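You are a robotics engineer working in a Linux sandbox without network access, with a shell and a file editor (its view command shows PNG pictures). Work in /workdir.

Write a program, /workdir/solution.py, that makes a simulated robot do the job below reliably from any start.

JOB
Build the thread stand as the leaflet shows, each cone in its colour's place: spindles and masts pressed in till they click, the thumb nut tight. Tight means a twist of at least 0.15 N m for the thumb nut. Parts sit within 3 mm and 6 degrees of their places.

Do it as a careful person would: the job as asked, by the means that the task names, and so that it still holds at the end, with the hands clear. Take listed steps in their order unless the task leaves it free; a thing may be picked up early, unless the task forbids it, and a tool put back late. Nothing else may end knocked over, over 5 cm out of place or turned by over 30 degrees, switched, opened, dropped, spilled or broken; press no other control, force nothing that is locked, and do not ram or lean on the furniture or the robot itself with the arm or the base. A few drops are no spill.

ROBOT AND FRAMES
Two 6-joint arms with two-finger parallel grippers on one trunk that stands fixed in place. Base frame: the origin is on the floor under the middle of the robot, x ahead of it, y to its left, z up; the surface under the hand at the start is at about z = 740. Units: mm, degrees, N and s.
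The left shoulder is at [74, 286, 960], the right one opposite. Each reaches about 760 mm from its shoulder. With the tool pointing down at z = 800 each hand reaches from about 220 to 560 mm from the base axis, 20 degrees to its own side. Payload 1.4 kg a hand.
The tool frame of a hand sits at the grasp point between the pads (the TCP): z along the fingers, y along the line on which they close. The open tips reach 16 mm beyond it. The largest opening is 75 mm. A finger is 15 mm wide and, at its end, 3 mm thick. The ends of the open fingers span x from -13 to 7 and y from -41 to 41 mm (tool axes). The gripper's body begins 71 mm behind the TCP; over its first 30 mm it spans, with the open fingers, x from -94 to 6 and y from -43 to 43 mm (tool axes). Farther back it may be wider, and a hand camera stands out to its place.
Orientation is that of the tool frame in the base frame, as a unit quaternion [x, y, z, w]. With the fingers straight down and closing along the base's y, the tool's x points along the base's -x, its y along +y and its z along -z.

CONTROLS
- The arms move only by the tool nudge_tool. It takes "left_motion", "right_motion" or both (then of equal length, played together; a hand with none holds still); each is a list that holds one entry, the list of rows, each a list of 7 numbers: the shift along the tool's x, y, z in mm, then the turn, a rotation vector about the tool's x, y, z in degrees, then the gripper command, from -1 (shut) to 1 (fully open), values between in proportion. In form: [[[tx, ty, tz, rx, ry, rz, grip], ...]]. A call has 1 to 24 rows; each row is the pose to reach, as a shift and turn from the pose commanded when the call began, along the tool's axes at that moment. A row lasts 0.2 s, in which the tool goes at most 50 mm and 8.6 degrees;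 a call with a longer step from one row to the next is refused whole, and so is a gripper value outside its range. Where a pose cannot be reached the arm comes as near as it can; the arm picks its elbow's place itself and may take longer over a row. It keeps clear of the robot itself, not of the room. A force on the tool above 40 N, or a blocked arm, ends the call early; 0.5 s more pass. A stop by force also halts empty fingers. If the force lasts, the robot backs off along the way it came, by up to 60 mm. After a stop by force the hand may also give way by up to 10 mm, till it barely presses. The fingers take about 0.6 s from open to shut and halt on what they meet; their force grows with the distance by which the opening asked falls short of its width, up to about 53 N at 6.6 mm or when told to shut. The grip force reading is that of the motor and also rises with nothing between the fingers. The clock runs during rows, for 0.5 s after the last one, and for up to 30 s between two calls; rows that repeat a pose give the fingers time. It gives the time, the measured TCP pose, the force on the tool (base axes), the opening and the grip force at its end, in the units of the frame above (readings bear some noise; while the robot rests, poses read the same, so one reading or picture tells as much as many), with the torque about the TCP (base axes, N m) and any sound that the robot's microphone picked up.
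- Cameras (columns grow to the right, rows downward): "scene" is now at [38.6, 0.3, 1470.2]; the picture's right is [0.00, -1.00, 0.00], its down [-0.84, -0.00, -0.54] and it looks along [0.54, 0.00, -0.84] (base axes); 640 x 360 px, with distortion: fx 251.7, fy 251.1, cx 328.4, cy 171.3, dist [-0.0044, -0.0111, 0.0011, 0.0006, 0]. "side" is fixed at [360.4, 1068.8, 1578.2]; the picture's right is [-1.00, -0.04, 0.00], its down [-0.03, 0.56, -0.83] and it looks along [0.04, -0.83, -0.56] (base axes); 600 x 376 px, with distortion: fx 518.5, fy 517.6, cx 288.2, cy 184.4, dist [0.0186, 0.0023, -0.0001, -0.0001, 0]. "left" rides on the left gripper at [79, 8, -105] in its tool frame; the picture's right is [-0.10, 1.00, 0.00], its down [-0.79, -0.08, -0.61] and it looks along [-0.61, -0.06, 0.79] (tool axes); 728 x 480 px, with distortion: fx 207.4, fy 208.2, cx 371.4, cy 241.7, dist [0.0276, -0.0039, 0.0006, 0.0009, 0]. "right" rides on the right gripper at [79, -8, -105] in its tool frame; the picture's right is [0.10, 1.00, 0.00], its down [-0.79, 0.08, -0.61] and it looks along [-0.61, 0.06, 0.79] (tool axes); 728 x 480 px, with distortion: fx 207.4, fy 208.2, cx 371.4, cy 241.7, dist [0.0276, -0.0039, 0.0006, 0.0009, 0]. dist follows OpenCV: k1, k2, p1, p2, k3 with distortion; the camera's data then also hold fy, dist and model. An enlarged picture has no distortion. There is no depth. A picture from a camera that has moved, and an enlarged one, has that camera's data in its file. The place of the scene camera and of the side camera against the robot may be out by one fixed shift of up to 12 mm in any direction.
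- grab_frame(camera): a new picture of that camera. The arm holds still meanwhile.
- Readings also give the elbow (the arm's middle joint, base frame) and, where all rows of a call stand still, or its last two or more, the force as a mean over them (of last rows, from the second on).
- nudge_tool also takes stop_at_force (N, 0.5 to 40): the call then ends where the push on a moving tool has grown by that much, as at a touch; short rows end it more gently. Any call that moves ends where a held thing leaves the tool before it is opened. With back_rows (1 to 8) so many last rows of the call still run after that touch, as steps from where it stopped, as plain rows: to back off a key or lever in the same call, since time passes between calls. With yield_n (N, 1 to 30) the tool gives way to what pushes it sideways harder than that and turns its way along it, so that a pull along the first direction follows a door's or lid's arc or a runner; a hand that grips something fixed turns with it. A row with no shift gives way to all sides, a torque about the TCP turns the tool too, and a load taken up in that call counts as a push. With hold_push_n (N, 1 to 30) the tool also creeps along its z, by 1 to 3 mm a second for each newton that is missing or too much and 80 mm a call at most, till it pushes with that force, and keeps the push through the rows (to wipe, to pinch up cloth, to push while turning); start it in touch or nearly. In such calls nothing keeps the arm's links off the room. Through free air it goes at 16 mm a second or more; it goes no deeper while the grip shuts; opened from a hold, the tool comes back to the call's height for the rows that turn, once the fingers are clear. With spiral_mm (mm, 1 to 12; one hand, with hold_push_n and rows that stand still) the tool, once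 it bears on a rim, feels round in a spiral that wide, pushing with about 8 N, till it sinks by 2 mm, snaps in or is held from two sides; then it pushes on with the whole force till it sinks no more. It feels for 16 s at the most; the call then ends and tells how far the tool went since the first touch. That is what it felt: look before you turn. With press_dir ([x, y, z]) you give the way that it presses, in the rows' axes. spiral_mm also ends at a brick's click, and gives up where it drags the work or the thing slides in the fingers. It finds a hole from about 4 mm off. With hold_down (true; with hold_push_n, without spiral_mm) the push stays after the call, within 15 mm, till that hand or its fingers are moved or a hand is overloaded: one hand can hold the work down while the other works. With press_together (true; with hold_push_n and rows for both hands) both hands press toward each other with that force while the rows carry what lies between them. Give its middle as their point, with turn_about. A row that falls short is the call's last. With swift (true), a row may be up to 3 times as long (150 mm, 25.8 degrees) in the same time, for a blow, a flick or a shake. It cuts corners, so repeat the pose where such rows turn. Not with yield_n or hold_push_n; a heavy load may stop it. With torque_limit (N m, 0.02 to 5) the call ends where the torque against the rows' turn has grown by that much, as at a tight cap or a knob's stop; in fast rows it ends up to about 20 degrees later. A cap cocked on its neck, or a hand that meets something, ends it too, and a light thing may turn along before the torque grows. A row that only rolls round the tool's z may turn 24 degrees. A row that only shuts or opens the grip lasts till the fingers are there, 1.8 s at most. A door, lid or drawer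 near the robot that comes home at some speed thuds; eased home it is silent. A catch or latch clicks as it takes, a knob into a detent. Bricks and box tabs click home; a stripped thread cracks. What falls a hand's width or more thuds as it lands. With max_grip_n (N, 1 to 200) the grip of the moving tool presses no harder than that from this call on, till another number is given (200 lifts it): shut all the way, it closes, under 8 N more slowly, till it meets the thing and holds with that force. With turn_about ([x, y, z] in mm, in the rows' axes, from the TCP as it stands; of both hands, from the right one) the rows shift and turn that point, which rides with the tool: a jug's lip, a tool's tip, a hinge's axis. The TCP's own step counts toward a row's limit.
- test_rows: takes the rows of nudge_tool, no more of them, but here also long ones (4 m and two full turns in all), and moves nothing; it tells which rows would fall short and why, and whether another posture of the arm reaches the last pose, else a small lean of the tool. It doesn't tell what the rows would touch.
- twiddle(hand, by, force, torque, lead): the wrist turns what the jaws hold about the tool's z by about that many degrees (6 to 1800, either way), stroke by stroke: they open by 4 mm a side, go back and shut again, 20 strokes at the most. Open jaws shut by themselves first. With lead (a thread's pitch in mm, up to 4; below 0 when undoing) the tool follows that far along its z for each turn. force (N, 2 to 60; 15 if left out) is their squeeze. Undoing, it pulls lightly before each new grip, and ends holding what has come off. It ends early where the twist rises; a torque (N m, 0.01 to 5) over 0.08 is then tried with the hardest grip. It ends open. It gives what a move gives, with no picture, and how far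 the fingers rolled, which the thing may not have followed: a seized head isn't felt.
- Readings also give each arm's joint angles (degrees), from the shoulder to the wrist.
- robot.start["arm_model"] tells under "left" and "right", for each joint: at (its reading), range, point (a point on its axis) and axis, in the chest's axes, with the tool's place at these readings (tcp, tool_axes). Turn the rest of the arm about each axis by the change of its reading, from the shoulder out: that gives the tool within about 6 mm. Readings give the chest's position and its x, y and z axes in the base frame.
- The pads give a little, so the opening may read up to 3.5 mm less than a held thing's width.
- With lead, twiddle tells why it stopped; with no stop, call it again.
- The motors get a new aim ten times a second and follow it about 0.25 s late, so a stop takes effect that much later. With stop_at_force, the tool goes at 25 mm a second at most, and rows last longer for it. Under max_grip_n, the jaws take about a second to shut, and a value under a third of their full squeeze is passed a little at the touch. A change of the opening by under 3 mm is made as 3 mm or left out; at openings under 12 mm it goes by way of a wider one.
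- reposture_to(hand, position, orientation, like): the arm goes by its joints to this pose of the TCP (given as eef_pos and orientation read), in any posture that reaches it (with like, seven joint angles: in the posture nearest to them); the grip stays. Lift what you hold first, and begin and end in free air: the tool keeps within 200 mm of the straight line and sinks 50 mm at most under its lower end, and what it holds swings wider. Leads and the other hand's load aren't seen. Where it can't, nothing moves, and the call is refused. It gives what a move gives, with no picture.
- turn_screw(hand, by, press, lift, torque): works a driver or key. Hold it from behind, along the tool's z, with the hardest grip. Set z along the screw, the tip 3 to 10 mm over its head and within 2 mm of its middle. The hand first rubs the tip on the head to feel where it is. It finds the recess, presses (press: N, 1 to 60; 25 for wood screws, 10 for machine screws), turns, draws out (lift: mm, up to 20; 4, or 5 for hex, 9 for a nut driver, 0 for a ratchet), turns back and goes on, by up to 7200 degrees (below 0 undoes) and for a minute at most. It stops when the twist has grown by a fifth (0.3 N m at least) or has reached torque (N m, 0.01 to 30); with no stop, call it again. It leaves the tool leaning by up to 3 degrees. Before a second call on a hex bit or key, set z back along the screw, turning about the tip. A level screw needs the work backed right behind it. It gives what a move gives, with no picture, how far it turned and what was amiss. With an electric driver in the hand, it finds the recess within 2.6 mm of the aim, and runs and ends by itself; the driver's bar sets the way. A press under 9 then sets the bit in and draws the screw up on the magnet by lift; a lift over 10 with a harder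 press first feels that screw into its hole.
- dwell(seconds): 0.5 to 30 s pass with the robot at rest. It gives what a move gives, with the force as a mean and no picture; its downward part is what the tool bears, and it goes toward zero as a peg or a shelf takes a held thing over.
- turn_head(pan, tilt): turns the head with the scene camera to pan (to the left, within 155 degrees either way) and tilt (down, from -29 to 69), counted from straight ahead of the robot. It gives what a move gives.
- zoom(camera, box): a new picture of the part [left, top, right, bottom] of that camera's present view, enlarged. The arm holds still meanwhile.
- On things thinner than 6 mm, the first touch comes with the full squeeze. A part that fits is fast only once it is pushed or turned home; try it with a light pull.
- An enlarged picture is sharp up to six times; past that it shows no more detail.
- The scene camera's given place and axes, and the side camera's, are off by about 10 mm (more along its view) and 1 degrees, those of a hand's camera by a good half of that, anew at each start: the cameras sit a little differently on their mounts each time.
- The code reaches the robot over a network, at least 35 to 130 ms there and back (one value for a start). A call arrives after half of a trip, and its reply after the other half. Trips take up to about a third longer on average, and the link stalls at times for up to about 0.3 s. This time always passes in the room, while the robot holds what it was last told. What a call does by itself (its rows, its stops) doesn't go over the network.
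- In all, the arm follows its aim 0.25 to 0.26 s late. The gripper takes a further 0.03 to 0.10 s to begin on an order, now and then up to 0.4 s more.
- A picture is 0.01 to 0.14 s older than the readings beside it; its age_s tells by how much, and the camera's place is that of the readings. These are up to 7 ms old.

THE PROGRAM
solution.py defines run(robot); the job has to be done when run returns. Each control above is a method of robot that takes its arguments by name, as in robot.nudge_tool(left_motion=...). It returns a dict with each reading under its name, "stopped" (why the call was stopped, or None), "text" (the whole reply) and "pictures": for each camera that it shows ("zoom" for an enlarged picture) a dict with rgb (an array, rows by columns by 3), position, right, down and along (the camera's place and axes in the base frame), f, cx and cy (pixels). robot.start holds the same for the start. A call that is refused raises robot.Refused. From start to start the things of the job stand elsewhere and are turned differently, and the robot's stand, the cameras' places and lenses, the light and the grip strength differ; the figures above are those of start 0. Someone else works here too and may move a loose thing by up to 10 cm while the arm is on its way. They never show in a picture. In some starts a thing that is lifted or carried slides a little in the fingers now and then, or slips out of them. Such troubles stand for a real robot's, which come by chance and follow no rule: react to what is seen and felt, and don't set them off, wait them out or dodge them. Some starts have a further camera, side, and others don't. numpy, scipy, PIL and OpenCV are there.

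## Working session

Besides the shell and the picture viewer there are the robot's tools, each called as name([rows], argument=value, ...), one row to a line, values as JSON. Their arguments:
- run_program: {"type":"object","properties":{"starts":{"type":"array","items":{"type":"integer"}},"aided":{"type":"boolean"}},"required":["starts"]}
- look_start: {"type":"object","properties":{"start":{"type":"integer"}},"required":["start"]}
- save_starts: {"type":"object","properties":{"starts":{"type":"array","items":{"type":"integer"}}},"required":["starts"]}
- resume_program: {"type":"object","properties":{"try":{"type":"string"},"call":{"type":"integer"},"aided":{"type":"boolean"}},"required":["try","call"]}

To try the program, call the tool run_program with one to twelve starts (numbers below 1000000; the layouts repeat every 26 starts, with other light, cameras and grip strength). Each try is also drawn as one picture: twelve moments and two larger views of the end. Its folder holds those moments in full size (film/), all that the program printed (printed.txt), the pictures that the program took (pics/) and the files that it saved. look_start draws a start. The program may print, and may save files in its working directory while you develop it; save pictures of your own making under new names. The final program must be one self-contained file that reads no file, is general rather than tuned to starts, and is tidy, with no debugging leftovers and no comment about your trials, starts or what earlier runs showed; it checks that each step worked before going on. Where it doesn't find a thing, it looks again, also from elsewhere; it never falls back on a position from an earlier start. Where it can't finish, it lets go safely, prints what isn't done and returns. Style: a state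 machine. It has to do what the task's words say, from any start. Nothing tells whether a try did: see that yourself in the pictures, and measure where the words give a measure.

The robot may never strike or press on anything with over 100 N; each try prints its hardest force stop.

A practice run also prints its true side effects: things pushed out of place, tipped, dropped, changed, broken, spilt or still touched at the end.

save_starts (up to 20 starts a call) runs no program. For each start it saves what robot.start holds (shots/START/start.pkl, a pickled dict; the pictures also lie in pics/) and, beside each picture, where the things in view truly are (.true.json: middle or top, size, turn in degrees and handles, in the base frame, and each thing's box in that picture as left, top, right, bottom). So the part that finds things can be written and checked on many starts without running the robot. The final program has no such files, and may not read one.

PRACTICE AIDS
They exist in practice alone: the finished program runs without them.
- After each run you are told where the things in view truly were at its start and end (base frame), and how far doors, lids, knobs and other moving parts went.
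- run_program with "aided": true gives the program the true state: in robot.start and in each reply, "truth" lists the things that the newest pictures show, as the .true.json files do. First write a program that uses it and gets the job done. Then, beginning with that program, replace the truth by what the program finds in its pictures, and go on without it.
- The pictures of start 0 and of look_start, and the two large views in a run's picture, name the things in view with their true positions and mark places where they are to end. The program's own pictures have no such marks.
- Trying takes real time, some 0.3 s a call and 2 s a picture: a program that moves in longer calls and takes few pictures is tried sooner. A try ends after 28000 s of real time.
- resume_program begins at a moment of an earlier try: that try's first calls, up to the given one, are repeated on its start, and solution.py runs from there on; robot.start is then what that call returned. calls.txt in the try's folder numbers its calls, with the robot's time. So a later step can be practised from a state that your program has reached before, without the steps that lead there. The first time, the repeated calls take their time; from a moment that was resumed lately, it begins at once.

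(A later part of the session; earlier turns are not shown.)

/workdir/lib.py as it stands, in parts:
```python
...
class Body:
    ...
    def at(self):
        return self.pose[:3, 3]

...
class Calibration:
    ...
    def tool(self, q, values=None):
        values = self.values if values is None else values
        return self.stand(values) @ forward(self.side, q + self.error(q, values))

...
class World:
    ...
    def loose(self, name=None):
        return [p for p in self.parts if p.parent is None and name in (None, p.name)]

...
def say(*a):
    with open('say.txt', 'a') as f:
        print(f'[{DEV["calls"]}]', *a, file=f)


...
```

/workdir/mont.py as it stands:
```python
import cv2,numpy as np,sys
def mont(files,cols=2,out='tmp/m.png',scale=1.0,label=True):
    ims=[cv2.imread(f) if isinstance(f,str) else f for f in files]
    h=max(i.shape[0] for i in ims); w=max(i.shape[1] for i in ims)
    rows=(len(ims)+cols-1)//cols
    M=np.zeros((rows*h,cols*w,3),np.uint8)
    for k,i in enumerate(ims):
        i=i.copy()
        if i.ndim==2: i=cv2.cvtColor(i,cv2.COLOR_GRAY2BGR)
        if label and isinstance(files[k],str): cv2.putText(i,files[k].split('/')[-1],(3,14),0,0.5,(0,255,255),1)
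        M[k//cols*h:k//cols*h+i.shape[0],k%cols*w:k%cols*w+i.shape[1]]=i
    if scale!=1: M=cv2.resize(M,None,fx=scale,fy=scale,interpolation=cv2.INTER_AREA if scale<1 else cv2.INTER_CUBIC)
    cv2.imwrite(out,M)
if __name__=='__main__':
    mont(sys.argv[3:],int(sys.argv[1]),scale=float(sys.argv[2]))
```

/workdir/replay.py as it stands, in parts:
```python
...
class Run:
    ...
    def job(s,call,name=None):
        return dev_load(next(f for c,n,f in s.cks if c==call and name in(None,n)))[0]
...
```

run_program(starts=[53,56,57,62,64,65], aided=true)

```text
start 53: the program ran to its end; ended at 1313 s after 791 calls; force stops 0; side effects: none; picture: runs/027_start53/film.png
truly, at the start (base frame, mm): cone dish middle [503.0, 395.0, 754.0], turned 61.0 degrees; cone holder middle [514.0, 306.0, 771.0], turned -113.0 degrees; navy thread cone middle [676.0, 207.0, 801.0], turned 72.0 degrees; cone dish middle [712.0, 342.0, 751.0], turned -7.0 degrees; cone holder middle [410.0, 318.0, 771.0], turned -15.0 degrees; pink thread cone middle [411.0, 186.0, 801.0], turned -107.0 degrees; cone dish middle [450.0, -99.0, 754.0], turned 82.0 degrees; cone holder middle [420.0, 400.0, 771.0], turned 134.0 degrees; yellow thread cone middle [597.0, 459.0, 792.0], turned -64.0 degrees; thread guide middle [630.0, -341.0, 757.0], turned -91.0 degrees; spacer collar middle [430.0, -365.0, 761.0], turned -90.0 degrees; spindle middle [430.0, -190.0, 802.0], turned -90.0 degrees; spindle middle [430.0, -245.0, 802.0], turned -90.0 degrees; spindle middle [430.0, -300.0, 802.0], turned -90.0 degrees; black mast middle [505.0, -200.0, 818.0], turned -90.0 degrees; silver mast middle [505.0, -275.0, 826.0], turned -90.0 degrees
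truly, at the end (base frame, mm): cone dish middle [528.0, 53.0, 774.0], turned 29.0 degrees; cone holder middle [526.0, -33.0, 795.0], turned -158.0 degrees; navy thread cone middle [528.0, 52.0, 825.0], turned 60.0 degrees; cone dish middle [526.0, -118.0, 774.0], turned -30.0 degrees; cone holder middle [525.0, -117.0, 795.0], turned -91.0 degrees; pink thread cone middle [526.0, -34.0, 825.0], turned -130.0 degrees; cone dish middle [527.0, -33.0, 774.0], turned 110.0 degrees; cone holder middle [527.0, 53.0, 795.0], turned 111.0 degrees; yellow thread cone middle [525.0, -117.0, 825.0], turned -96.0 degrees; thread guide middle [562.0, -32.0, 1002.0], turned -94.0 degrees; spacer collar middle [594.0, -34.0, 1014.0], turned -51.0 degrees; spindle middle [527.0, -33.0, 805.0], turned -73.0 degrees; spindle middle [528.0, 52.0, 805.0], turned -52.0 degrees; spindle middle [525.0, -118.0, 805.0], turned -71.0 degrees; black mast middle [594.0, -34.0, 838.0], turned -90.0 degrees; silver mast middle [594.0, -34.0, 956.0], turned -92.0 degrees
The thread stand is built and its nut is tight.

start 56: the program ran to its end; ended at 1139 s after 603 calls; force stops 0; side effects: none; picture: runs/027_start56/film.png
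truly, at the start (base frame, mm): cone dish middle [499.0, 381.0, 752.0], turned -151.0 degrees; cone holder middle [379.0, 362.0, 771.0], turned -172.0 degrees; navy thread cone middle [791.0, 197.0, 792.0], turned 143.0 degrees; cone dish middle [529.0, 169.0, 754.0], turned -26.0 degrees; cone holder middle [442.0, 242.0, 771.0], turned -10.0 degrees; pink thread cone middle [632.0, 174.0, 801.0], turned -99.0 degrees; cone dish middle [372.0, 35.0, 754.0], turned -23.0 degrees; cone holder middle [449.0, 149.0, 771.0], turned 127.0 degrees; yellow thread cone middle [722.0, 366.0, 762.0], turned 98.0 degrees; thread guide middle [577.0, -311.0, 757.0], turned 54.0 degrees; spacer collar middle [380.0, -415.0, 761.0], turned -90.0 degrees; spindle middle [380.0, -240.0, 802.0], turned -90.0 degrees; spindle middle [380.0, -295.0, 802.0], turned -90.0 degrees; spindle middle [380.0, -350.0, 802.0], turned -90.0 degrees; black mast middle [455.0, -250.0, 818.0], turned -90.0 degrees; silver mast middle [455.0, -325.0, 826.0], turned -90.0 degrees
truly, at the end (base frame, mm): cone dish middle [500.0, -135.0, 774.0], turned 148.0 degrees; cone holder middle [500.0, -135.0, 795.0], turned 134.0 degrees; navy thread cone middle [498.0, 37.0, 825.0], turned 117.0 degrees; cone dish middle [499.0, 36.0, 774.0], turned -50.0 degrees; cone holder middle [499.0, 35.0, 795.0], turned -15.0 degrees; pink thread cone middle [500.0, -48.0, 825.0], turned -128.0 degrees; cone dish middle [500.0, -49.0, 774.0], turned -53.0 degrees; cone holder middle [500.0, -49.0, 795.0], turned 120.0 degrees; yellow thread cone middle [499.0, -135.0, 825.0], turned 97.0 degrees; thread guide middle [535.0, -49.0, 1000.0], turned -91.0 degrees; spacer collar middle [567.0, -51.0, 1015.0],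 turned -17.0 degrees; spindle middle [500.0, -50.0, 805.0], turned -58.0 degrees; spindle middle [500.0, 35.0, 805.0], turned -61.0 degrees; spindle middle [500.0, -135.0, 805.0], turned -70.0 degrees; black mast middle [567.0, -50.0, 838.0], turned -89.0 degrees; silver mast middle [567.0, -50.0, 956.0], turned -91.0 degrees
Stopped because there is no place to put the nut down.
Not fitted: nut. The nut is not tight.

start 57: the program ran to its end; ended at 1404 s after 776 calls; force stops 0; side effects: none; picture: runs/027_start57/film.png
truly, at the start (base frame, mm): cone dish middle [368.0, 380.0, 745.0], turned 106.0 degrees; cone holder middle [422.0, 260.0, 771.0], turned -176.0 degrees; navy thread cone middle [500.0, 98.0, 801.0], turned 73.0 degrees; cone dish middle [684.0, 293.0, 745.0], turned -74.0 degrees; cone holder middle [418.0, -110.0, 771.0], turned -61.0 degrees; pink thread cone middle [350.0, 256.0, 801.0], turned -76.0 degrees; cone dish middle [386.0, -11.0, 754.0], turned 28.0 degrees; cone holder middle [575.0, 158.0, 771.0], turned 23.0 degrees; yellow thread cone middle [578.0, 309.0, 801.0], turned 84.0 degrees; thread guide middle [598.0, -388.0, 757.0], turned -94.0 degrees; spacer collar middle [380.0, -465.0, 761.0], turned -90.0 degrees; spindle middle [380.0, -290.0, 802.0], turned -90.0 degrees; spindle middle [380.0, -345.0, 802.0], turned -90.0 degrees; spindle middle [380.0, -400.0, 802.0], turned -90.0 degrees; black mast middle [455.0, -300.0, 818.0], turned -90.0 degrees; silver mast middle [455.0, -375.0, 826.0], turned -90.0 degrees
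truly, at the end (base frame, mm): cone dish middle [499.0, -184.0, 774.0], turned 95.0 degrees; cone holder middle [500.0, -184.0, 795.0], turned 133.0 degrees; navy thread cone middle [499.0, -16.0, 825.0], turned 63.0 degrees; cone dish middle [500.0, -15.0, 774.0], turned -145.0 degrees; cone holder middle [500.0, -100.0, 795.0], turned -43.0 degrees; pink thread cone middle [499.0, -102.0, 825.0], turned -118.0 degrees; cone dish middle [501.0, -100.0, 774.0], turned 0.0 degrees; cone holder middle [500.0, -15.0, 795.0], turned 13.0 degrees; yellow thread cone middle [500.0, -184.0, 825.0], turned 62.0 degrees; thread guide middle [535.0, -99.0, 1002.0], turned -92.0 degrees; spacer collar middle [568.0, -100.0, 1014.0], turned -38.0 degrees; spindle middle [500.0, -100.0, 805.0], turned -70.0 degrees; spindle middle [500.0, -185.0, 805.0], turned -69.0 degrees; spindle middle [500.0, -15.0, 805.0], turned -43.0 degrees; black mast middle [567.0, -100.0, 838.0], turned -89.0 degrees; silver mast middle [567.0, -100.0, 956.0], turned -90.0 degrees
The thread stand is built and its nut is tight.

start 62: the program ran to its end; ended at 1473 s after 838 calls; force stops 0; side effects: none; picture: runs/027_start62/film.png
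truly, at the start (base frame, mm): cone dish middle [414.0, 148.0, 754.0], turned 64.0 degrees; cone holder middle [455.0, 234.0, 771.0], turned -155.0 degrees; navy thread cone middle [521.0, 403.0, 792.0], turned 110.0 degrees; cone dish middle [418.0, 389.0, 751.0], turned -157.0 degrees; cone holder middle [755.0, 266.0, 762.0], turned 68.0 degrees; pink thread cone middle [592.0, 137.0, 801.0], turned 72.0 degrees; cone dish middle [704.0, 436.0, 745.0], turned -174.0 degrees; cone holder middle [416.0, 64.0, 771.0], turned -27.0 degrees; yellow thread cone middle [630.0, 280.0, 801.0], turned -112.0 degrees; thread guide middle [683.0, -384.0, 759.0], turned 118.0 degrees; spacer collar middle [430.0, -415.0, 761.0], turned -90.0 degrees; spindle middle [430.0, -240.0, 802.0], turned -90.0 degrees; spindle middle [430.0, -295.0, 802.0], turned -90.0 degrees; spindle middle [430.0, -350.0, 802.0], turned -90.0 degrees; black mast middle [505.0, -250.0, 818.0], turned -90.0 degrees; silver mast middle [505.0, -325.0, 826.0], turned -90.0 degrees
truly, at the end (base frame, mm): cone dish middle [529.0, -49.0, 774.0], turned 7.0 degrees; cone holder middle [529.0, 36.0, 795.0], turned -180.0 degrees; navy thread cone middle [528.0, 36.0, 825.0], turned 67.0 degrees; cone dish middle [529.0, -134.0, 774.0], turned 112.0 degrees; cone holder middle [529.0, -135.0, 795.0], turned 26.0 degrees; pink thread cone middle [529.0, -50.0, 825.0], turned 63.0 degrees; cone dish middle [529.0, 36.0, 774.0], turned 136.0 degrees; cone holder middle [529.0, -49.0, 795.0], turned -69.0 degrees; yellow thread cone middle [528.0, -135.0, 825.0], turned -161.0 degrees; thread guide middle [565.0, -48.0, 1002.0], turned -92.0 degrees; spacer collar middle [597.0, -49.0, 1014.0], turned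 -50.0 degrees; spindle middle [530.0, -134.0, 805.0], turned -81.0 degrees; spindle middle [529.0, -49.0, 805.0], turned -71.0 degrees; spindle middle [529.0, 36.0, 805.0], turned -50.0 degrees; black mast middle [596.0, -49.0, 838.0], turned -90.0 degrees; silver mast middle [596.0, -49.0, 956.0], turned -91.0 degrees
The thread stand is built and its nut is tight.

start 64: the program ran to its end; ended at 709 s after 473 calls; force stops 0; side effects: none; picture: runs/027_start64/film.png
truly, at the start (base frame, mm): cone dish middle [600.0, 352.0, 754.0], turned 178.0 degrees; cone holder middle [392.0, 253.0, 771.0], turned -55.0 degrees; navy thread cone middle [488.0, 245.0, 801.0], turned 69.0 degrees; cone dish middle [349.0, -20.0, 754.0], turned -108.0 degrees; cone holder middle [341.0, 184.0, 771.0], turned -12.0 degrees; pink thread cone middle [586.0, 196.0, 801.0], turned 81.0 degrees; cone dish middle [432.0, 133.0, 754.0], turned 46.0 degrees; cone holder middle [681.0, 117.0, 754.0], turned 80.0 degrees; yellow thread cone middle [758.0, 214.0, 792.0], turned -106.0 degrees; thread guide middle [410.0, -506.0, 753.0], turned -167.0 degrees; spacer collar middle [380.0, -415.0, 761.0], turned -90.0 degrees; spindle middle [380.0, -240.0, 802.0], turned -90.0 degrees; spindle middle [380.0, -295.0, 802.0], turned -90.0 degrees; spindle middle [380.0, -350.0, 802.0], turned -90.0 degrees; black mast middle [455.0, -250.0, 818.0], turned -90.0 degrees; silver mast middle [455.0, -325.0, 826.0], turned -90.0 degrees
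truly, at the end (base frame, mm): cone dish middle [500.0, -51.0, 774.0], turned 146.0 degrees; cone holder middle [499.0, 34.0, 795.0], turned -77.0 degrees; navy thread cone middle [498.0, 34.0, 825.0], turned 48.0 degrees; cone dish middle [499.0, 35.0, 774.0], turned -98.0 degrees; cone holder middle [499.0, -50.0, 795.0], turned -66.0 degrees; pink thread cone middle [498.0, -50.0, 825.0], turned 40.0 degrees; cone dish middle [500.0, -136.0, 774.0], turned 15.0 degrees; cone holder middle [499.0, -135.0, 795.0], turned 67.0 degrees; yellow thread cone middle [830.0, 151.0, 762.0], turned -130.0 degrees; thread guide middle [410.0, -506.0, 753.0], turned -167.0 degrees; spacer collar middle [380.0, -415.0, 761.0], turned -90.0 degrees; spindle middle [499.0, -50.0, 805.0], turned -70.0 degrees; spindle middle [500.0, -135.0, 805.0], turned -69.0 degrees; spindle middle [499.0, 35.0, 805.0], turned -49.0 degrees; black mast middle [455.0, -250.0, 818.0], turned -90.0 degrees; silver mast middle [455.0, -325.0, 826.0], turned -90.0 degrees
Stopped because no way to bring the yellow cone to its place.
Not fitted: yellow cone, black mast, silver mast, guide, collar, nut. The nut is not tight.

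start 65: the program ran to its end; ended at 534 s after 438 calls; force stops 0; side effects: none; picture: runs/027_start65/film.png
truly, at the start (base frame, mm): cone dish middle [343.0, 327.0, 753.0], turned -29.0 degrees; cone holder middle [609.0, 154.0, 771.0], turned 169.0 degrees; navy thread cone middle [459.0, 370.0, 792.0], turned 88.0 degrees; cone dish middle [778.0, 240.0, 745.0], turned -158.0 degrees; cone holder middle [398.0, 171.0, 771.0], turned 45.0 degrees; pink thread cone middle [392.0, -26.0, 801.0], turned -49.0 degrees; cone dish middle [480.0, 94.0, 754.0], turned -90.0 degrees; cone holder middle [332.0, 182.0, 771.0], turned -35.0 degrees; yellow thread cone middle [530.0, 207.0, 801.0], turned 179.0 degrees; thread guide middle [508.0, -490.0, 757.0], turned 36.0 degrees; spacer collar middle [380.0, -465.0, 761.0], turned -90.0 degrees; spindle middle [380.0, -290.0, 802.0], turned -90.0 degrees; spindle middle [380.0, -345.0, 802.0], turned -90.0 degrees; spindle middle [380.0, -400.0, 802.0], turned -90.0 degrees; black mast middle [455.0, -300.0, 818.0], turned -90.0 degrees; silver mast middle [455.0, -375.0, 826.0], turned -90.0 degrees
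truly, at the end (base frame, mm): cone dish middle [500.0, -15.0, 774.0], turned -129.0 degrees; cone holder middle [500.0, -15.0, 795.0], turned 118.0 degrees; navy thread cone middle [459.0, 370.0, 792.0], turned 88.0 degrees; cone dish middle [501.0, -186.0, 774.0], turned 156.0 degrees; cone holder middle [500.0, -100.0, 795.0], turned 22.0 degrees; pink thread cone middle [392.0, -26.0, 801.0], turned -49.0 degrees; cone dish middle [500.0, -101.0, 774.0], turned -98.0 degrees; cone holder middle [332.0, 182.0, 771.0], turned -35.0 degrees; yellow thread cone middle [530.0, 207.0, 801.0], turned 179.0 degrees; thread guide middle [508.0, -490.0, 757.0], turned 36.0 degrees; spacer collar middle [380.0, -465.0, 761.0], turned -90.0 degrees; spindle middle [500.0, -15.0, 805.0], turned -69.0 degrees; spindle middle [500.0, -185.0, 805.0], turned -69.0 degrees; spindle middle [500.0, -100.0, 805.0], turned -49.0 degrees; black mast middle [455.0, -300.0, 818.0], turned -90.0 degrees; silver mast middle [455.0, -375.0, 826.0], turned -90.0 degrees
Stopped because no way to bring the holder to its place.
Not fitted: holder, pink cone, navy cone, yellow cone, black mast, silver mast, guide, collar, nut. The nut is not tight.
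```

```bash
cd /workdir; cat > dg.sh <<'E'
#!/bin/bash
# digest: dg.sh RUN [extra regex]
for r in $(ls -d runs/$1*); do echo "=== $r"; grep -E "STATE (search|make_room|give_up|draw_base)|TROUBLE|END|Traceback${2:+|$2}" $r/say.txt | cut -c1-${W:-170}; done
E
chmod +x dg.sh; ./dg.sh 027 | uniq -f1 -c | cut -c4-
```

```text
   1 === runs/027_start53
   1 [43] STATE draw_base tries 0 t 42.9
   1 [791] END pics 248 real 2407 cpu 66
   1 === runs/027_start56
   1 [47] STATE draw_base tries 0 t 44.9
   3 [542] TROUBLE Setback('the nut does not go into its place')
  12 [577] TROUBLE Setback('there is no place to put the nut down')
   1 [599] STATE give_up tries 16 t 1128.5
   1 [603] END pics 176 real 1718 cpu 71
   1 === runs/027_start57
   1 [47] STATE draw_base tries 0 t 49.4
   1 [154] TROUBLE Lost('the dish is not where it was last seen')
   1 [776] END pics 216 real 2346 cpu 75
   1 === runs/027_start62
   1 [43] STATE draw_base tries 0 t 44.1
   1 [244] TROUBLE Setback('the dish does not go into its place')
   1 [349] STATE make_room tries 1 t 555.5
   1 [838] END pics 237 real 2561 cpu 73
   1 === runs/027_start64
   1 [43] STATE draw_base tries 0 t 45.2
   1 [351] TROUBLE Lost('the yellow cone is not where it was last seen')
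   1 [369] STATE make_room tries 3 t 676.0
   1 [369] TROUBLE Setback('no way to bring the yellow cone to its place')
   1 [386] STATE make_room tries 5 t 680.7
   1 [386] TROUBLE Setback('no way to bring the yellow cone to its place')
   1 [403] STATE make_room tries 7 t 685.3
   1 [403] TROUBLE Setback('no way to bring the yellow cone to its place')
   1 [420] STATE make_room tries 9 t 689.9
   1 [420] TROUBLE Setback('no way to bring the yellow cone to its place')
   1 [437] STATE make_room tries 11 t 694.5
   1 [437] TROUBLE Setback('no way to bring the yellow cone to its place')
   1 [454] STATE make_room tries 13 t 699.1
   1 [454] TROUBLE Setback('no way to bring the yellow cone to its place')
   1 [471] STATE make_room tries 15 t 703.8
   1 [471] TROUBLE Setback('no way to bring the yellow cone to its place')
   1 [471] STATE give_up tries 16 t 703.8
   1 [473] END pics 211 real 945 cpu 64
   1 === runs/027_start65
   1 [47] STATE draw_base tries 0 t 52.4
   1 [176] STATE make_room tries 1 t 305.9
   1 [288] STATE make_room tries 1 t 498.8
   1 [288] TROUBLE Setback('no way to bring the holder to its place')
   1 [310] STATE make_room tries 3 t 506.3
   1 [310] TROUBLE Setback('no way to bring the holder to its place')
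   1 [331] STATE make_room tries 5 t 510.1
   1 [331] TROUBLE Setback('no way to bring the holder to its place')
   1 [352] STATE make_room tries 7 t 514.2
   1 [352] TROUBLE Setback('no way to bring the holder to its place')
   1 [373] STATE make_room tries 9 t 518.0
   1 [373] TROUBLE Setback('no way to bring the holder to its place')
   1 [394] STATE make_room tries 11 t 521.7
   1 [394] TROUBLE Setback('no way to bring the holder to its place')
   1 [415] STATE make_room tries 13 t 525.6
   1 [415] TROUBLE Setback('no way to bring the holder to its place')
   1 [436] STATE make_room tries 15 t 529.4
   1 [436] TROUBLE Setback('no way to bring the holder to its place')
   1 [436] STATE give_up tries 16 t 529.4
   1 [438] END pics 239 real 715 cpu 60
```

```bash
cd /workdir; awk -F'[][]' '$2>=505 && $2<=580' runs/027_start56/say.txt | cut -c1-210 | head -90
```

```text
[505] aligned 2 [ 4.74 -0.19 -8.63  0.52 -0.03 -0.06] [-0.04  0.64 24.85 -0.11 -0.13 71.  ]
[507] glided [ 0.32  0.1  20.36  0.05 -0.61 71.04]
[508] push 0.9 17.4 0.0 [-0.79 -0.56 19.92  0.03 -0.02 71.07] [0.2 1.5 0.9]
[509] push 1.5 19.9 2.0 [ 0.52 -0.09 19.41  0.08  0.14 71.18] [-2.2 -1.8  0.6]
[510] push 1.5 19.4 3.5 [ 0.95 -2.69  8.68  0.35  2.01 70.97] [6.6 3.2 4.3]
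[511] push 0.9 3.0 0.0 [-0.07 -0.21  1.56  0.12  0.28 70.75] [2.  0.5 2. ]
[512] push 0.9 1.1 0.0 [-0.84 -0.25  1.61 -0.1   0.16 71.14] [-0.8 -1.3 -0.1]
[515] STATE check tries 1 t 965.5
[516] fit147 locate sup 0.70/299 lens[0.0 0.0 -0.4 -0.0 0.1 -0.0] base[-0.9 -1.0 0.0 0.0 -0.0 0.7] guide[0.5 -1.1 0.3 -0.6 -1.1 -1.1]
[516] fit148 collar sup 0.74/111 collar[-0.6 -1.8 -1.3 -1.0 -3.1 0.1]
[516] SEATED collar True [ 0.3  -1.67  0.68] 3.3 yaw 70.6 965.5 T[566.0, -49.0, 1015.0] y-21.0 t4
[516] STATE choose tries 0 t 965.5
[517] glance 
[517] STATE take tries 1 t 965.5
[517] MOVE nut [ 327.59 -522.77  739.99] 0 r p45 az-60 d0 $1.0 -> seat r p45 az30 d0 $1.1
[520] fit149 locate sup 0.99/7 lens[0.5 -0.5 0.3 -0.1 -0.1 -0.0] base[0.0 0.0 0.0 0.0 0.0 0.0]
[521] fit150 locate sup 0.94/123 lens[0.6 -0.8 0.2 -0.1 -0.0 -0.0] base[0.0 0.0 0.0 0.0 0.0 0.0]
[521] fit151 nut sup 0.70/140 nut[-0.0 0.0 0.0 -0.3 0.0 0.1]
[521] grip nut r p45 az-60 d0 $1.0 shift [-0.03  0.09  0.01 -0.3   0.01  0.1 ]
[523] gap 23.8 miss [-0.9  -0.16 -1.37  0.24  0.19  0.31]
[524] STATE carry tries 1 t 979.7
[525] fit152 nut sup 0.84/118 nut[-0.9 1.4 0.8 -0.1 0.2 -0.1]
[525] in hand True [ 0.64 -1.19 -2.21  0.33 -0.    0.05] 23.8
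[525] STATE insert tries 1 t 979.7
[530] fit153 locate sup 0.77/662 lens[-0.3 0.1 0.0 -0.0 0.0 -0.0] lens[0.5 -0.2 -0.3 0.0 -0.0 -0.1] base[0.1 1.1 0.0 -0.0 -0.0 -0.1] guide[0.4 -0.8 0.7 0.5 -1.2 0.1] 0.74 0.79
[530] fit154 nut sup 0.88/154 nut[-2.0 -1.3 0.5 -0.5 0.3 -0.1] 0.88 0.87
[535] aligned 2 [ 2.09  4.09 -6.15  0.7  -0.92 -0.28] [-0.57  0.27 14.64 -0.03 -0.09 90.07]
[537] glided [ 0.34 -0.33 12.6  -0.05 -0.33 90.01]
[538] push 0.9 10.5 0.0 [ 0.15 -0.61 11.62  0.01  0.06 90.07] [ 0.8 -0.2  1.3]
[539] push 1.5 11.6 2.0 [-0.09 -0.94 11.17  0.06  0.42 90.11] [-1.8 -0.7  0. ]
[540] push 1.5 11.2 3.5 [ 2.68 -1.21 11.18  0.27  0.49 90.07] [0.8 0.1 1.9]
[541] push 1.5 11.2 5.0 [ 3.29 -1.04 11.27  0.08  0.26 89.93] [-1.3 -0.6  1.9]
[542] TROUBLE Setback('the nut does not go into its place')
[542] STATE recover tries 2 t 1025.5
[544] STATE carry tries 2 t 1028.8
[545] fit155 nut sup 0.87/117 nut[1.4 0.8 -0.3 0.1 -0.2 -0.0]
[545] in hand True [ 1.75  1.07 -2.4   0.08  0.    0.01] 23.8
[545] STATE insert tries 2 t 1028.8
[549] fit156 locate sup 0.74/594 lens[-0.1 0.4 0.1 0.0 0.0 0.1] lens[0.1 -0.2 -0.2 -0.0 0.0 -0.1] base[0.3 -0.3 0.0 -0.0 -0.0 -0.3] guide[0.2 -0.9 0.8 0.3 -1.1 0.0] 0.71 0.76
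[549] fit157 nut sup 0.87/164 nut[-1.3 -0.9 0.4 -0.1 0.4 -0.1] 0.89 0.81
[551] aligned 2 [ 1.55  1.4  -5.19  0.09 -0.87 -0.28] [ 0.18  0.   15.7   0.07 -0.07 89.9 ]
[553] glided [ 0.48  0.37 11.86 -0.06 -0.37 89.9 ]
[554] push 0.9 10.5 0.0 [-0.34 -0.49 11.42 -0.16  0.14 89.84] [-1.7 -1.1 -0.6]
[555] push 1.5 11.4 2.0 [ 0.62 -1.32 10.87 -0.06  0.46 89.86] [-2.2 -1.2 -0.4]
[556] push 1.5 10.9 3.5 [ 1.11 -0.01 10.92  0.22  0.32 89.96] [-2.9 -1.4 -0.3]
[557] push 1.5 10.9 5.0 [ 4.26 -0.52 10.94 -0.12  0.08 90.04] [-2.3 -1.2  0.4]
[558] TROUBLE Setback('the nut does not go into its place')
[558] STATE recover tries 3 t 1063.4
[560] STATE carry tries 3 t 1066.6
[561] fit158 nut sup 0.87/117 nut[1.4 0.7 -0.3 0.1 -0.2 -0.1]
[561] in hand True [ 1.75  1.09 -2.41  0.09 -0.14  0.06] 23.8
[561] STATE insert tries 3 t 1066.6
[565] fit159 locate sup 0.75/555 lens[-0.2 -0.1 0.1 -0.0 0.0 -0.0] lens[0.1 0.1 -0.0 0.0 0.0 -0.0] base[0.2 -0.2 -0.0 -0.0 -0.0 0.1] guide[0.3 -0.8 0.7 0.4 -1.3 0.4] 0.73 0.76
[565] fit160 nut sup 0.87/159 nut[-1.3 -0.8 0.4 -0.1 0.4 -0.1] 0.88 0.85
[567] aligned 2 [ 2.18  0.82 -7.37  0.26 -0.48 -0.05] [-0.06 -0.41 15.02 -0.33  0.11 89.61]
[569] glided [ 1.16  0.21 12.01  0.01 -0.29 89.99]
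[570] push 0.9 10.5 0.0 [-1.2   0.71 11.17 -0.01  0.1  90.29] [-4.1 -2.2 -1.8]
[571] push 1.5 11.2 2.0 [-0.03 -0.35 10.8   0.22  0.61 90.19] [-2.8 -0.1 -0.3]
[572] push 1.5 10.8 3.5 [ 2.02 -0.65 10.78  0.37  0.49 90.15] [-2.2 -1.5  0.6]
[573] push 1.5 10.8 5.0 [ 3.6   0.2  10.74  0.19  0.16 90.1 ] [-3.  -1.9  0.4]
[574] TROUBLE Setback('the nut does not go into its place')
[574] STATE recover tries 4 t 1101.9
[576] STATE carry tries 4 t 1105.1
[577] fit161 nut sup 0.87/117 nut[1.2 0.7 -0.3 0.1 -0.2 -0.0]
[577] in hand True [ 0.17 -0.04 -0.04  0.09 -0.11 -0.05] 23.8
[577] TROUBLE Setback('there is no place to put the nut down')
[577] STATE recover tries 5 t 1105.1
[578] STATE carry tries 5 t 1107.3
[579] fit162 nut sup 0.86/119 nut[0.2 0.1 -0.0 0.0 -0.1 -0.0]
[579] in hand True [-0.08 -0.07 -0.01  0.03 -0.06 -0.02] 23.8
[579] TROUBLE Setback('there is no place to put the nut down')
[579] STATE recover tries 6 t 1107.3
[580] STATE carry tries 6 t 1109.5
```

```bash
cd /workdir; awk -F'[][]' '$2>=335 && $2<=372' runs/027_start64/say.txt | cut -c1-210 | head -60; cat ov.py
```

```text
[335] STATE carry tries 1 t 645.0
[336] fit90 cone sup 0.76/198 cone[-0.2 -0.6 -0.1 -0.2 0.6 -0.1]
[336] in hand True [ 1.26  0.08  0.85  0.15 -0.73  0.06] 43.2
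[336] STATE insert tries 1 t 645.0
[338] fit91 locate sup 0.86/732 lens[0.1 0.5 -0.1 0.0 0.0 0.0] base[-0.5 -0.5 0.0 0.0 -0.0 0.1]
[338] fit92 cone sup 0.75/197 cone[-0.6 -0.4 0.1 0.0 0.5 -0.0]
[340] aligned 1 [ 4.13 -3.08 -0.15 -1.27 -1.88 -0.15] [ -0.48  -0.24  82.78  -0.04   0.11 -19.82]
[342] glided [ -0.01  -0.47   1.22  -0.12  -0.09 -20.12]
[343] push 0.9 0.7 0.0 [ -1.16   0.69  -0.06   0.18   0.24 -20.12] [-0.1  0.4 -0.3]
[346] STATE check tries 1 t 664.3
[347] fit93 locate sup 0.82/947 lens[-0.0 -0.4 -0.0 -0.0 -0.0 -0.1] base[0.2 0.2 0.0 -0.0 0.0 -0.2]
[347] fit94 cone sup 0.82/184 cone[-2.1 0.0 -0.5 0.2 0.1 0.1]
[347] SEATED navy cone True [-2.51 -0.16 -0.49] 0.2 yaw -19.9 664.3 T[498.0, 34.0, 825.0] y48.0 t0
[347] STATE choose tries 0 t 664.3
[348] glance 
[348] STATE take tries 1 t 664.3
[348] MOVE yellow cone [771.79 206.96 740.05] 0 l p33 az-10 d0 $1.1 -> seat l p32 az-11 d0 $1.2
[350] fit95 locate sup 0.00/0 lens[0.0 0.0 0.0 0.0 0.0 0.0] base[0.0 0.0 0.0 0.0 0.0 0.0]
[351] fit96 locate sup 0.00/0 lens[0.0 0.0 0.0 0.0 0.0 0.0] base[0.0 0.0 0.0 0.0 0.0 0.0]
[351] fit97 cone sup 0.07/193 cone[2.9 -0.0 2.2 1.0 1.2 -0.0]
[351] fit98 cone sup 0.10/172 cone[13.5 -10.8 5.3 13.1 3.9 -0.4]
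[351] TROUBLE Lost('the yellow cone is not where it was last seen')
[351] STATE recover tries 2 t 669.2
[352] STATE survey tries 2 t 671.3
[369] fit99 base sup 0.94/208 base[-0.1 0.5 -0.0 0.0 0.0 0.1]
[369] fit100 black mast sup 0.91/118 black mast[0.2 -0.1 -0.2 0.1 -0.0 0.2]
[369] fit101 silver mast sup 0.84/104 silver mast[0.0 -0.1 -0.1 0.1 0.2 -0.1]
[369] fit102 guide sup 0.94/360 guide[-0.1 -0.2 0.2 -0.0 -0.0 0.0]
[369] fit103 collar sup 0.90/44 collar[-0.1 0.1 -0.2 0.3 0.4 0.0]
[369] fit104 nut sup 0.91/40 nut[-0.1 -0.1 -0.0 -0.0 0.1 0.0]
[369] fit105 cone sup 0.91/139 cone[1.1 0.1 0.8 -0.2 -0.6 0.0]
[369] fit106 cone sup 0.91/138 cone[2.9 -0.4 1.3 0.0 -1.9 0.1]
[369] fit107 holder sup 0.92/99 holder[-0.6 -1.8 -0.1 0.5 -0.0 1.9]
[369] gone []
[369] spot yellow cone [886. 126. 749.] 0.55 1.03 [880.26 108.61 768.44] 95.0
[369] SURVEY base [510.24 -53.58 749.01] missing [] clutter 4
[369] STATE choose tries 2 t 676.0
[369] STATE make_room tries 3 t 676.0
[369] TROUBLE Setback('no way to bring the yellow cone to its place')
[369] STATE recover tries 4 t 676.0
[370] STATE survey tries 4 t 680.7
import sys,glob,cv2
from mont import mont
# ov.py RUN COLS SCALE n n n | pN for raw picture N | pl for last raw
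run=glob.glob(f'/workdir/runs/{sys.argv[1]}*')[0];fs=[]
for a in sys.argv[4:]:
    if a[0]=='p':
        P=sorted(glob.glob(f'{run}/pics/*.png'),key=lambda f:int(f.split('/')[-1].split('_')[0]))
        sel=[P[int(a[1:])]] if a[1]=='-' else glob.glob(f'{run}/pics/{int(a[1:]):03d}_*.png')
        for f in sel:
            im=cv2.imread(f);im=im[::-1,::-1].copy() if im.shape[1]==728 else im
            cv2.putText(im,f.split('/')[-1],(3,14),0,0.5,(0,255,255),1);fs.append(im)
    elif a[0]=='f': fs+=sorted(glob.glob(f'{run}/film/*'))[int(a[1:]):][:1]
    else: fs+=sorted(glob.glob(f'{run}/ov/{int(a):03d}_*'))
mont(fs,int(sys.argv[2]),scale=float(sys.argv[3]))
```

```bash
cd /workdir; python3 ov.py 027_start56 2 1.0 153 154; cp tmp/m.png tmp/m1.png; ls runs/027_start64/*.jpg; python3 - <<'E'
import cv2,glob
from mont import mont
fs=sorted(glob.glob('runs/027_start64/survey*.jpg'))
mont([fs[0],fs[1]],1,scale=0.55)
E
grep -n "glance" runs/027_start64/say.txt | head -20; cat src/58_search.py
```

```text
runs/027_start64/survey0024.jpg
runs/027_start64/survey0369.jpg
runs/027_start64/survey0386.jpg
runs/027_start64/survey0403.jpg
runs/027_start64/survey0420.jpg
runs/027_start64/survey0437.jpg
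runs/027_start64/survey0454.jpg
runs/027_start64/survey0471.jpg
81:[73] glance 
108:[103] glance 
135:[133] glance 
158:[154] glance 
182:[175] glance hol0.56/63
205:[202] glance 
231:[229] glance 
258:[258] glance 
275:[279] glance 
303:[311] glance 
324:[330] glance 
345:[348] glance 
# ---------------------------------------------------------------- looking round

OVERVIEW = np.array([(250, -680, 740), (250, 720, 740), (900, 680, 740), (900, -560, 740), (980, 0, 1020)])
SEARCH_ORDER = ('navy cone', 'pink cone', 'yellow cone', 'holder', 'dish', 'guide', 'collar', 'nut',
                'black mast', 'silver mast', 'spindle')
CALIBRATION_POSES = (((420, 200, 990), -10, 70, 0), ((520, 120, 1010), -40, 55, 30), ((480, 330, 980), -30, 65, -50))


def aim_head(world, pan):
    """Turns the head to the table and finds the mat, from which everything else is measured."""
    link = world.link
    link.call('turn_head', pan=pan, tilt=55)
    picture = link.call('grab_frame', camera='scene')['pictures']['scene']
    world.head = Camera(link, 'scene', Body('lens', camera_pose(picture)), picture)
    view = world.head.mosaic(OVERVIEW)
    world.mat = find_mat(view)
    return view


def survey(world, view):
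    """Brings the world up to date with a view of the whole table."""
    scan = Scan(world, view)
    scan.find_base()
    if not world.leaflet:
        world.leaflet = next((body for _, body in scan.upright('leaflet', 120, 2, np.arange(-40, 41, 4))), None)
    scan.review()
    scan.find_stock()
    scan.find_parts(SEARCH_ORDER)
    world.clutter = scan.clutter()
    dev_survey(world, view)  #DEV


def undisturbed(world):
    """Whether a glance with the head shows the base and the loose parts where they were."""
    bodies = [world.base, *world.loose()]
    view = world.head.closeup(np.vstack([apply(b.pose, b.shape.tips) for b in bodies]), 10)
    found = [Trace(view, body, world.scenery(view.eye), 2.0).support(2.0) for body in bodies]
    say('glance', ' '.join(f'{b.kind[:3]}{e.mean():.2f}/{len(e)}' for b, e in zip(bodies, found) if len(e) and e.mean() < 0.6))  #DEV
    return all(len(edges) < 30 or edges.mean() > 0.33 for edges in found)


def search(world, name):
    """Looks for a part with the hand cameras, from one side after another."""
    spots = [p.middle for p in world.phantoms if p.name == name][-1:]
    spots += list(apply(world.mat.pose, [(x, y, 0) for x in (130, -80) for y in (-130, 130, -380, 380)]))
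    for spot in spots:
        for arm in sorted(world.arms, key=lambda arm: norm(arm.root - spot)):
            world.park(world.other(arm))
            if world.watch(arm, spot + level(circle(30, count=8), 25), dips=(42, 70), distances=(200, 320), may_hide=0.25):
                view = arm.camera.mosaic(spot + level(circle(190, count=12), 0), 400.0)
                world.locate([view])
                with contextlib.suppress(Setback):
                    Scan(world, view).find_parts([name])
                break
        if world.loose(name):
            return True
    return False


def calibrate(world, arm):
    """Learns where the arm's camera is: on the hand by the fingers, in the room by the things on the mat."""
    lens, glimpses, located = Body('lens', np.eye(4)), [], 0
    arm.set_gap(OPEN)
    world.park(world.other(arm))
    for place, azimuth, pitch, roll in CALIBRATION_POSES:
        place = np.multiply(place, (1, arm.side, 1)) + EY * world.base.at[1]
        world.travel(arm, arm.model.solve(frame(aimed(azimuth * arm.side, pitch, roll * arm.side), place)))
        world.base_play = BASE_PUSHED
        located += world.locate([arm.camera.whole()])
        tips = apply(arm.tool.pose, [(x, y, z) for y in (-42, 42) for x, z in ((6, 16), (-30, -15), (6, -30))])
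        glimpses.append(arm.camera.closeup(tips, 12))
        glimpses[-1].eye = lens
    lens.pose = arm.model.mount()
    H = np.eye(len(arm.model.values))[Calibration.MOUNT]
    fingers = [Body(f.kind, f.local) for f in arm.fingers]
    fit = Fit(list(itertools.product(glimpses, fingers)), {lens: arm.model.doubt(H)}).search().refine()
    dev_fit('fingers', fit)  #DEV
    if located < 2 or fit.support()[0] < 0.6:
        raise Setback(f'the {arm.name} camera cannot find its place')
    arm.model.learn(H, *fit.outcome(lens))
    arm.update()
```

View /workdir/tmp/m1.png

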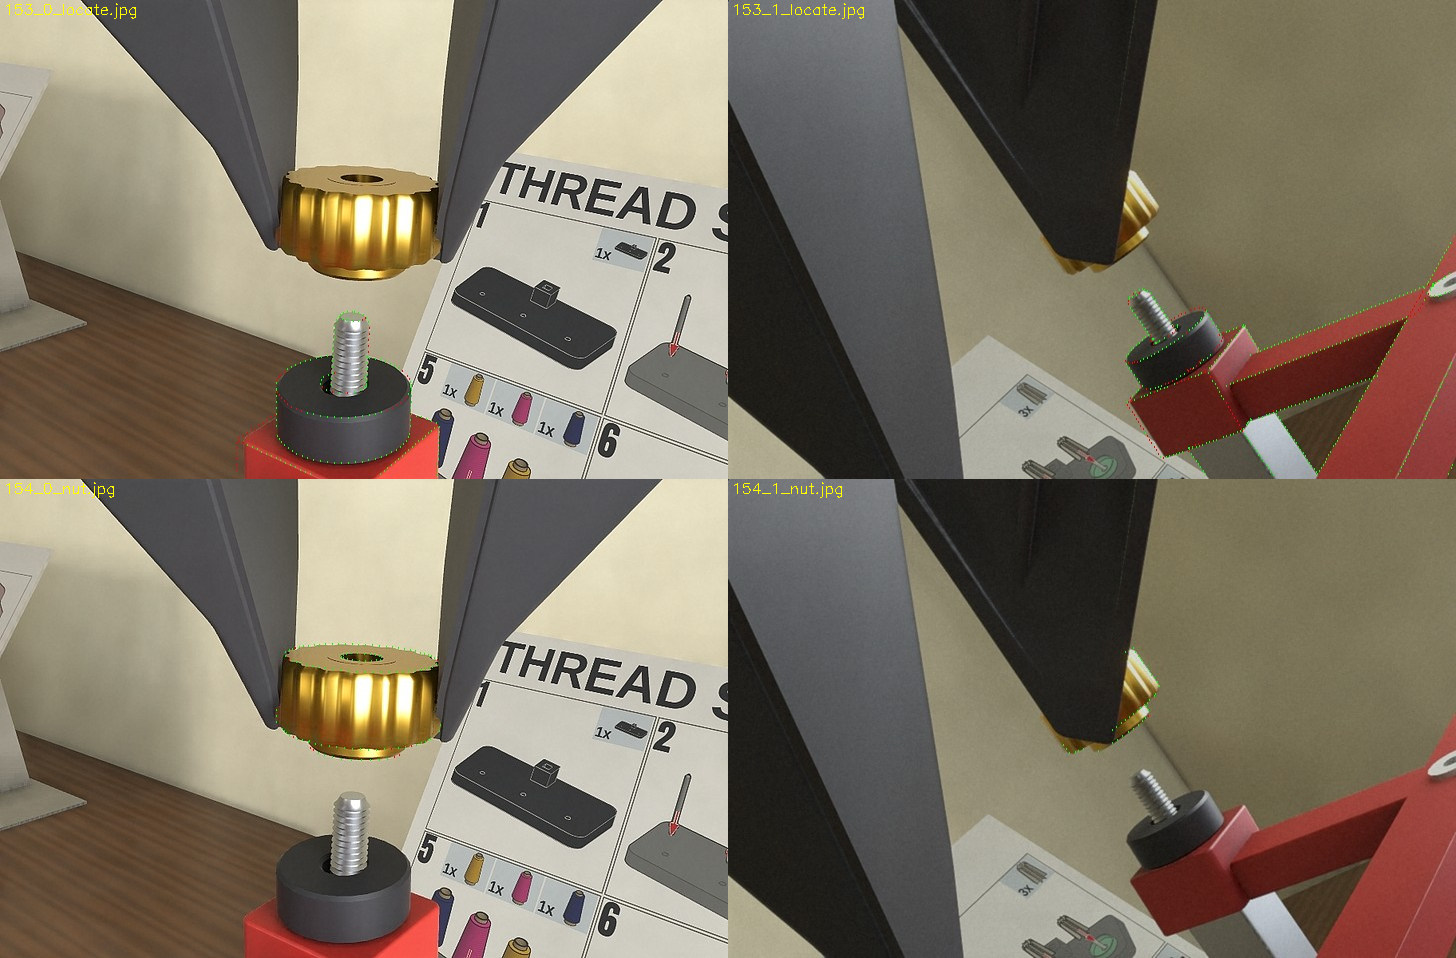

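View /workdir/tmp/m.png

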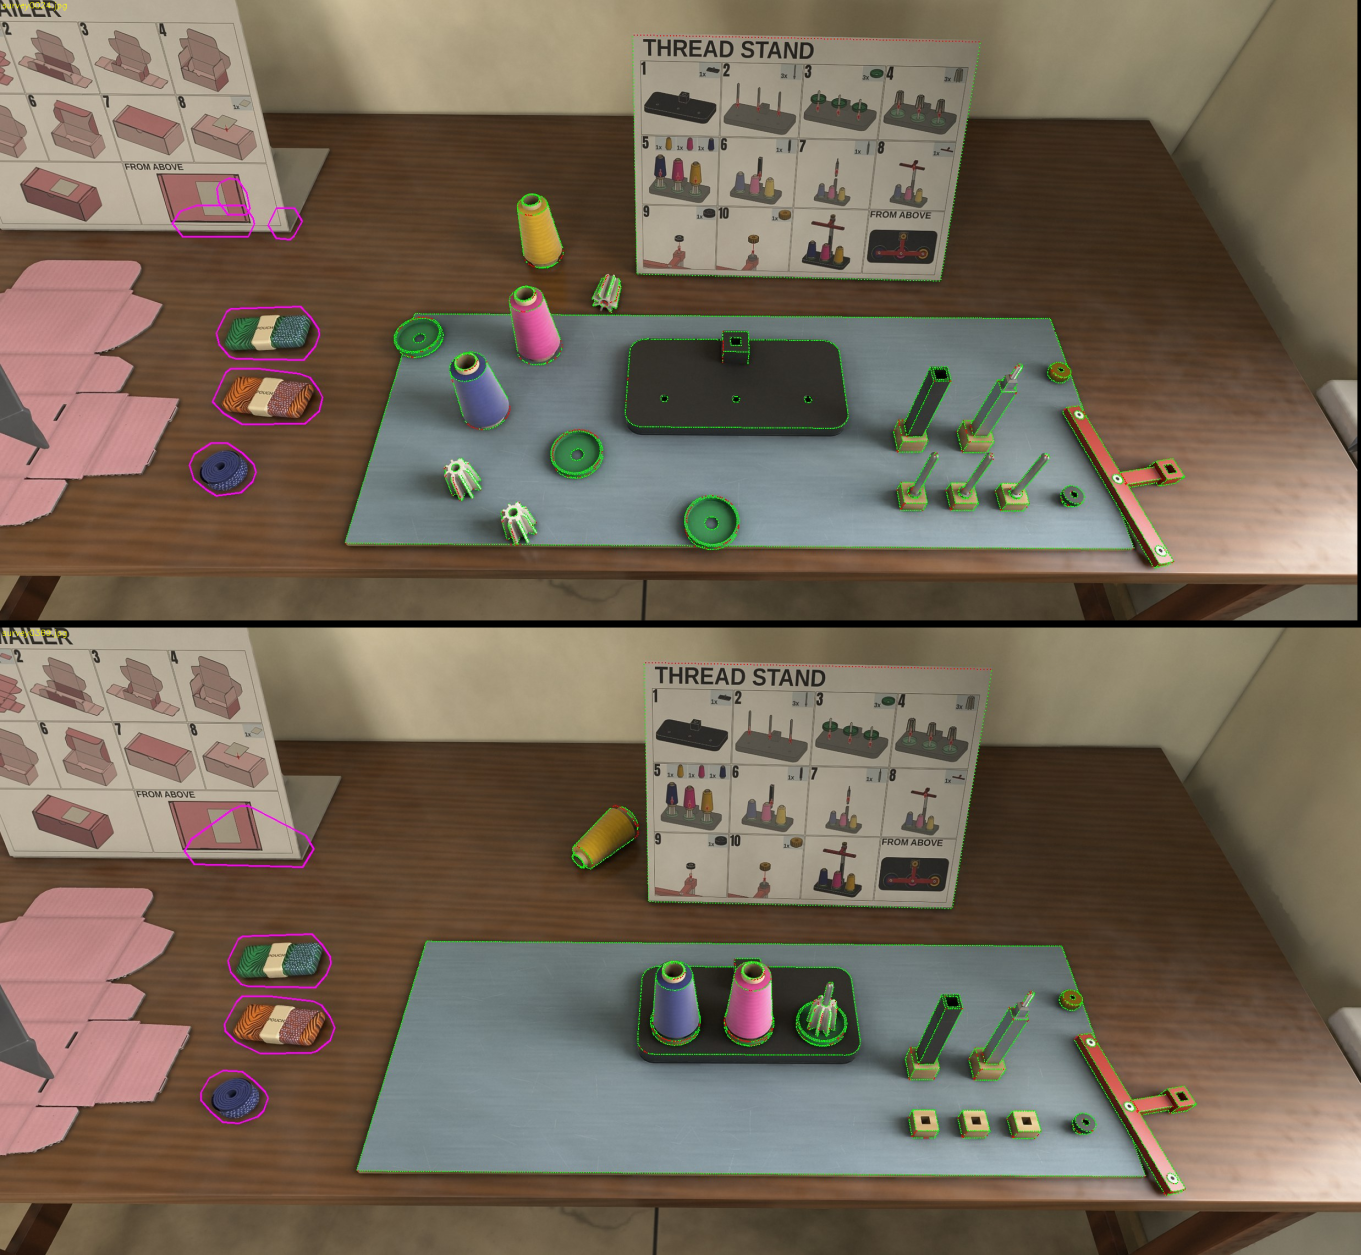

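```bash
cd /workdir; python3 - <<'E'
from replay import *
r=Run('027_start64');print(r.ok)
fs=[]
for c in (330,348,350,351):
    im=cv2.imread(r.pics[c]);fs.append(im[::-1,::-1].copy() if im.shape[1]==728 else im)
mont(fs,2,scale=0.8)
for k in range(346,352):
    c,a,rep,o=r.log[k];print(k+1,c,len(a.get('left_motion',[[]])[0]),rep.get('time'),rep.get('left_eef_pos'),rep.get('left_ft_force'))
j=r.job(347,'choose');w=j.world
print([(p.name,p.at.round()) for p in w.loose()], w.arms[0].tool.at)
E
```

```text
True
347 zoom 0 None None None
348 zoom 0 None None None
349 nudge_tool 17 669.2 [721.4, 219.5, 841.3] [-3.0, 1.0, 0.3]
350 zoom 0 None None None
351 grab_frame 0 None None None
352 dwell 0 671.3 [721.5, 219.6, 841.4] [-2.7, 0.2, 0.2]
[('black mast', array([ 462., -252.,  752.])), ('silver mast', array([ 460., -327.,  752.])), ('yellow cone', array([772., 207., 740.])), ('guide', array([ 418., -538.,  743.])), ('collar', array([ 384., -417.,  757.])), ('nut', array([ 553., -455.,  749.]))] [482.58  48.14 881.43]
```

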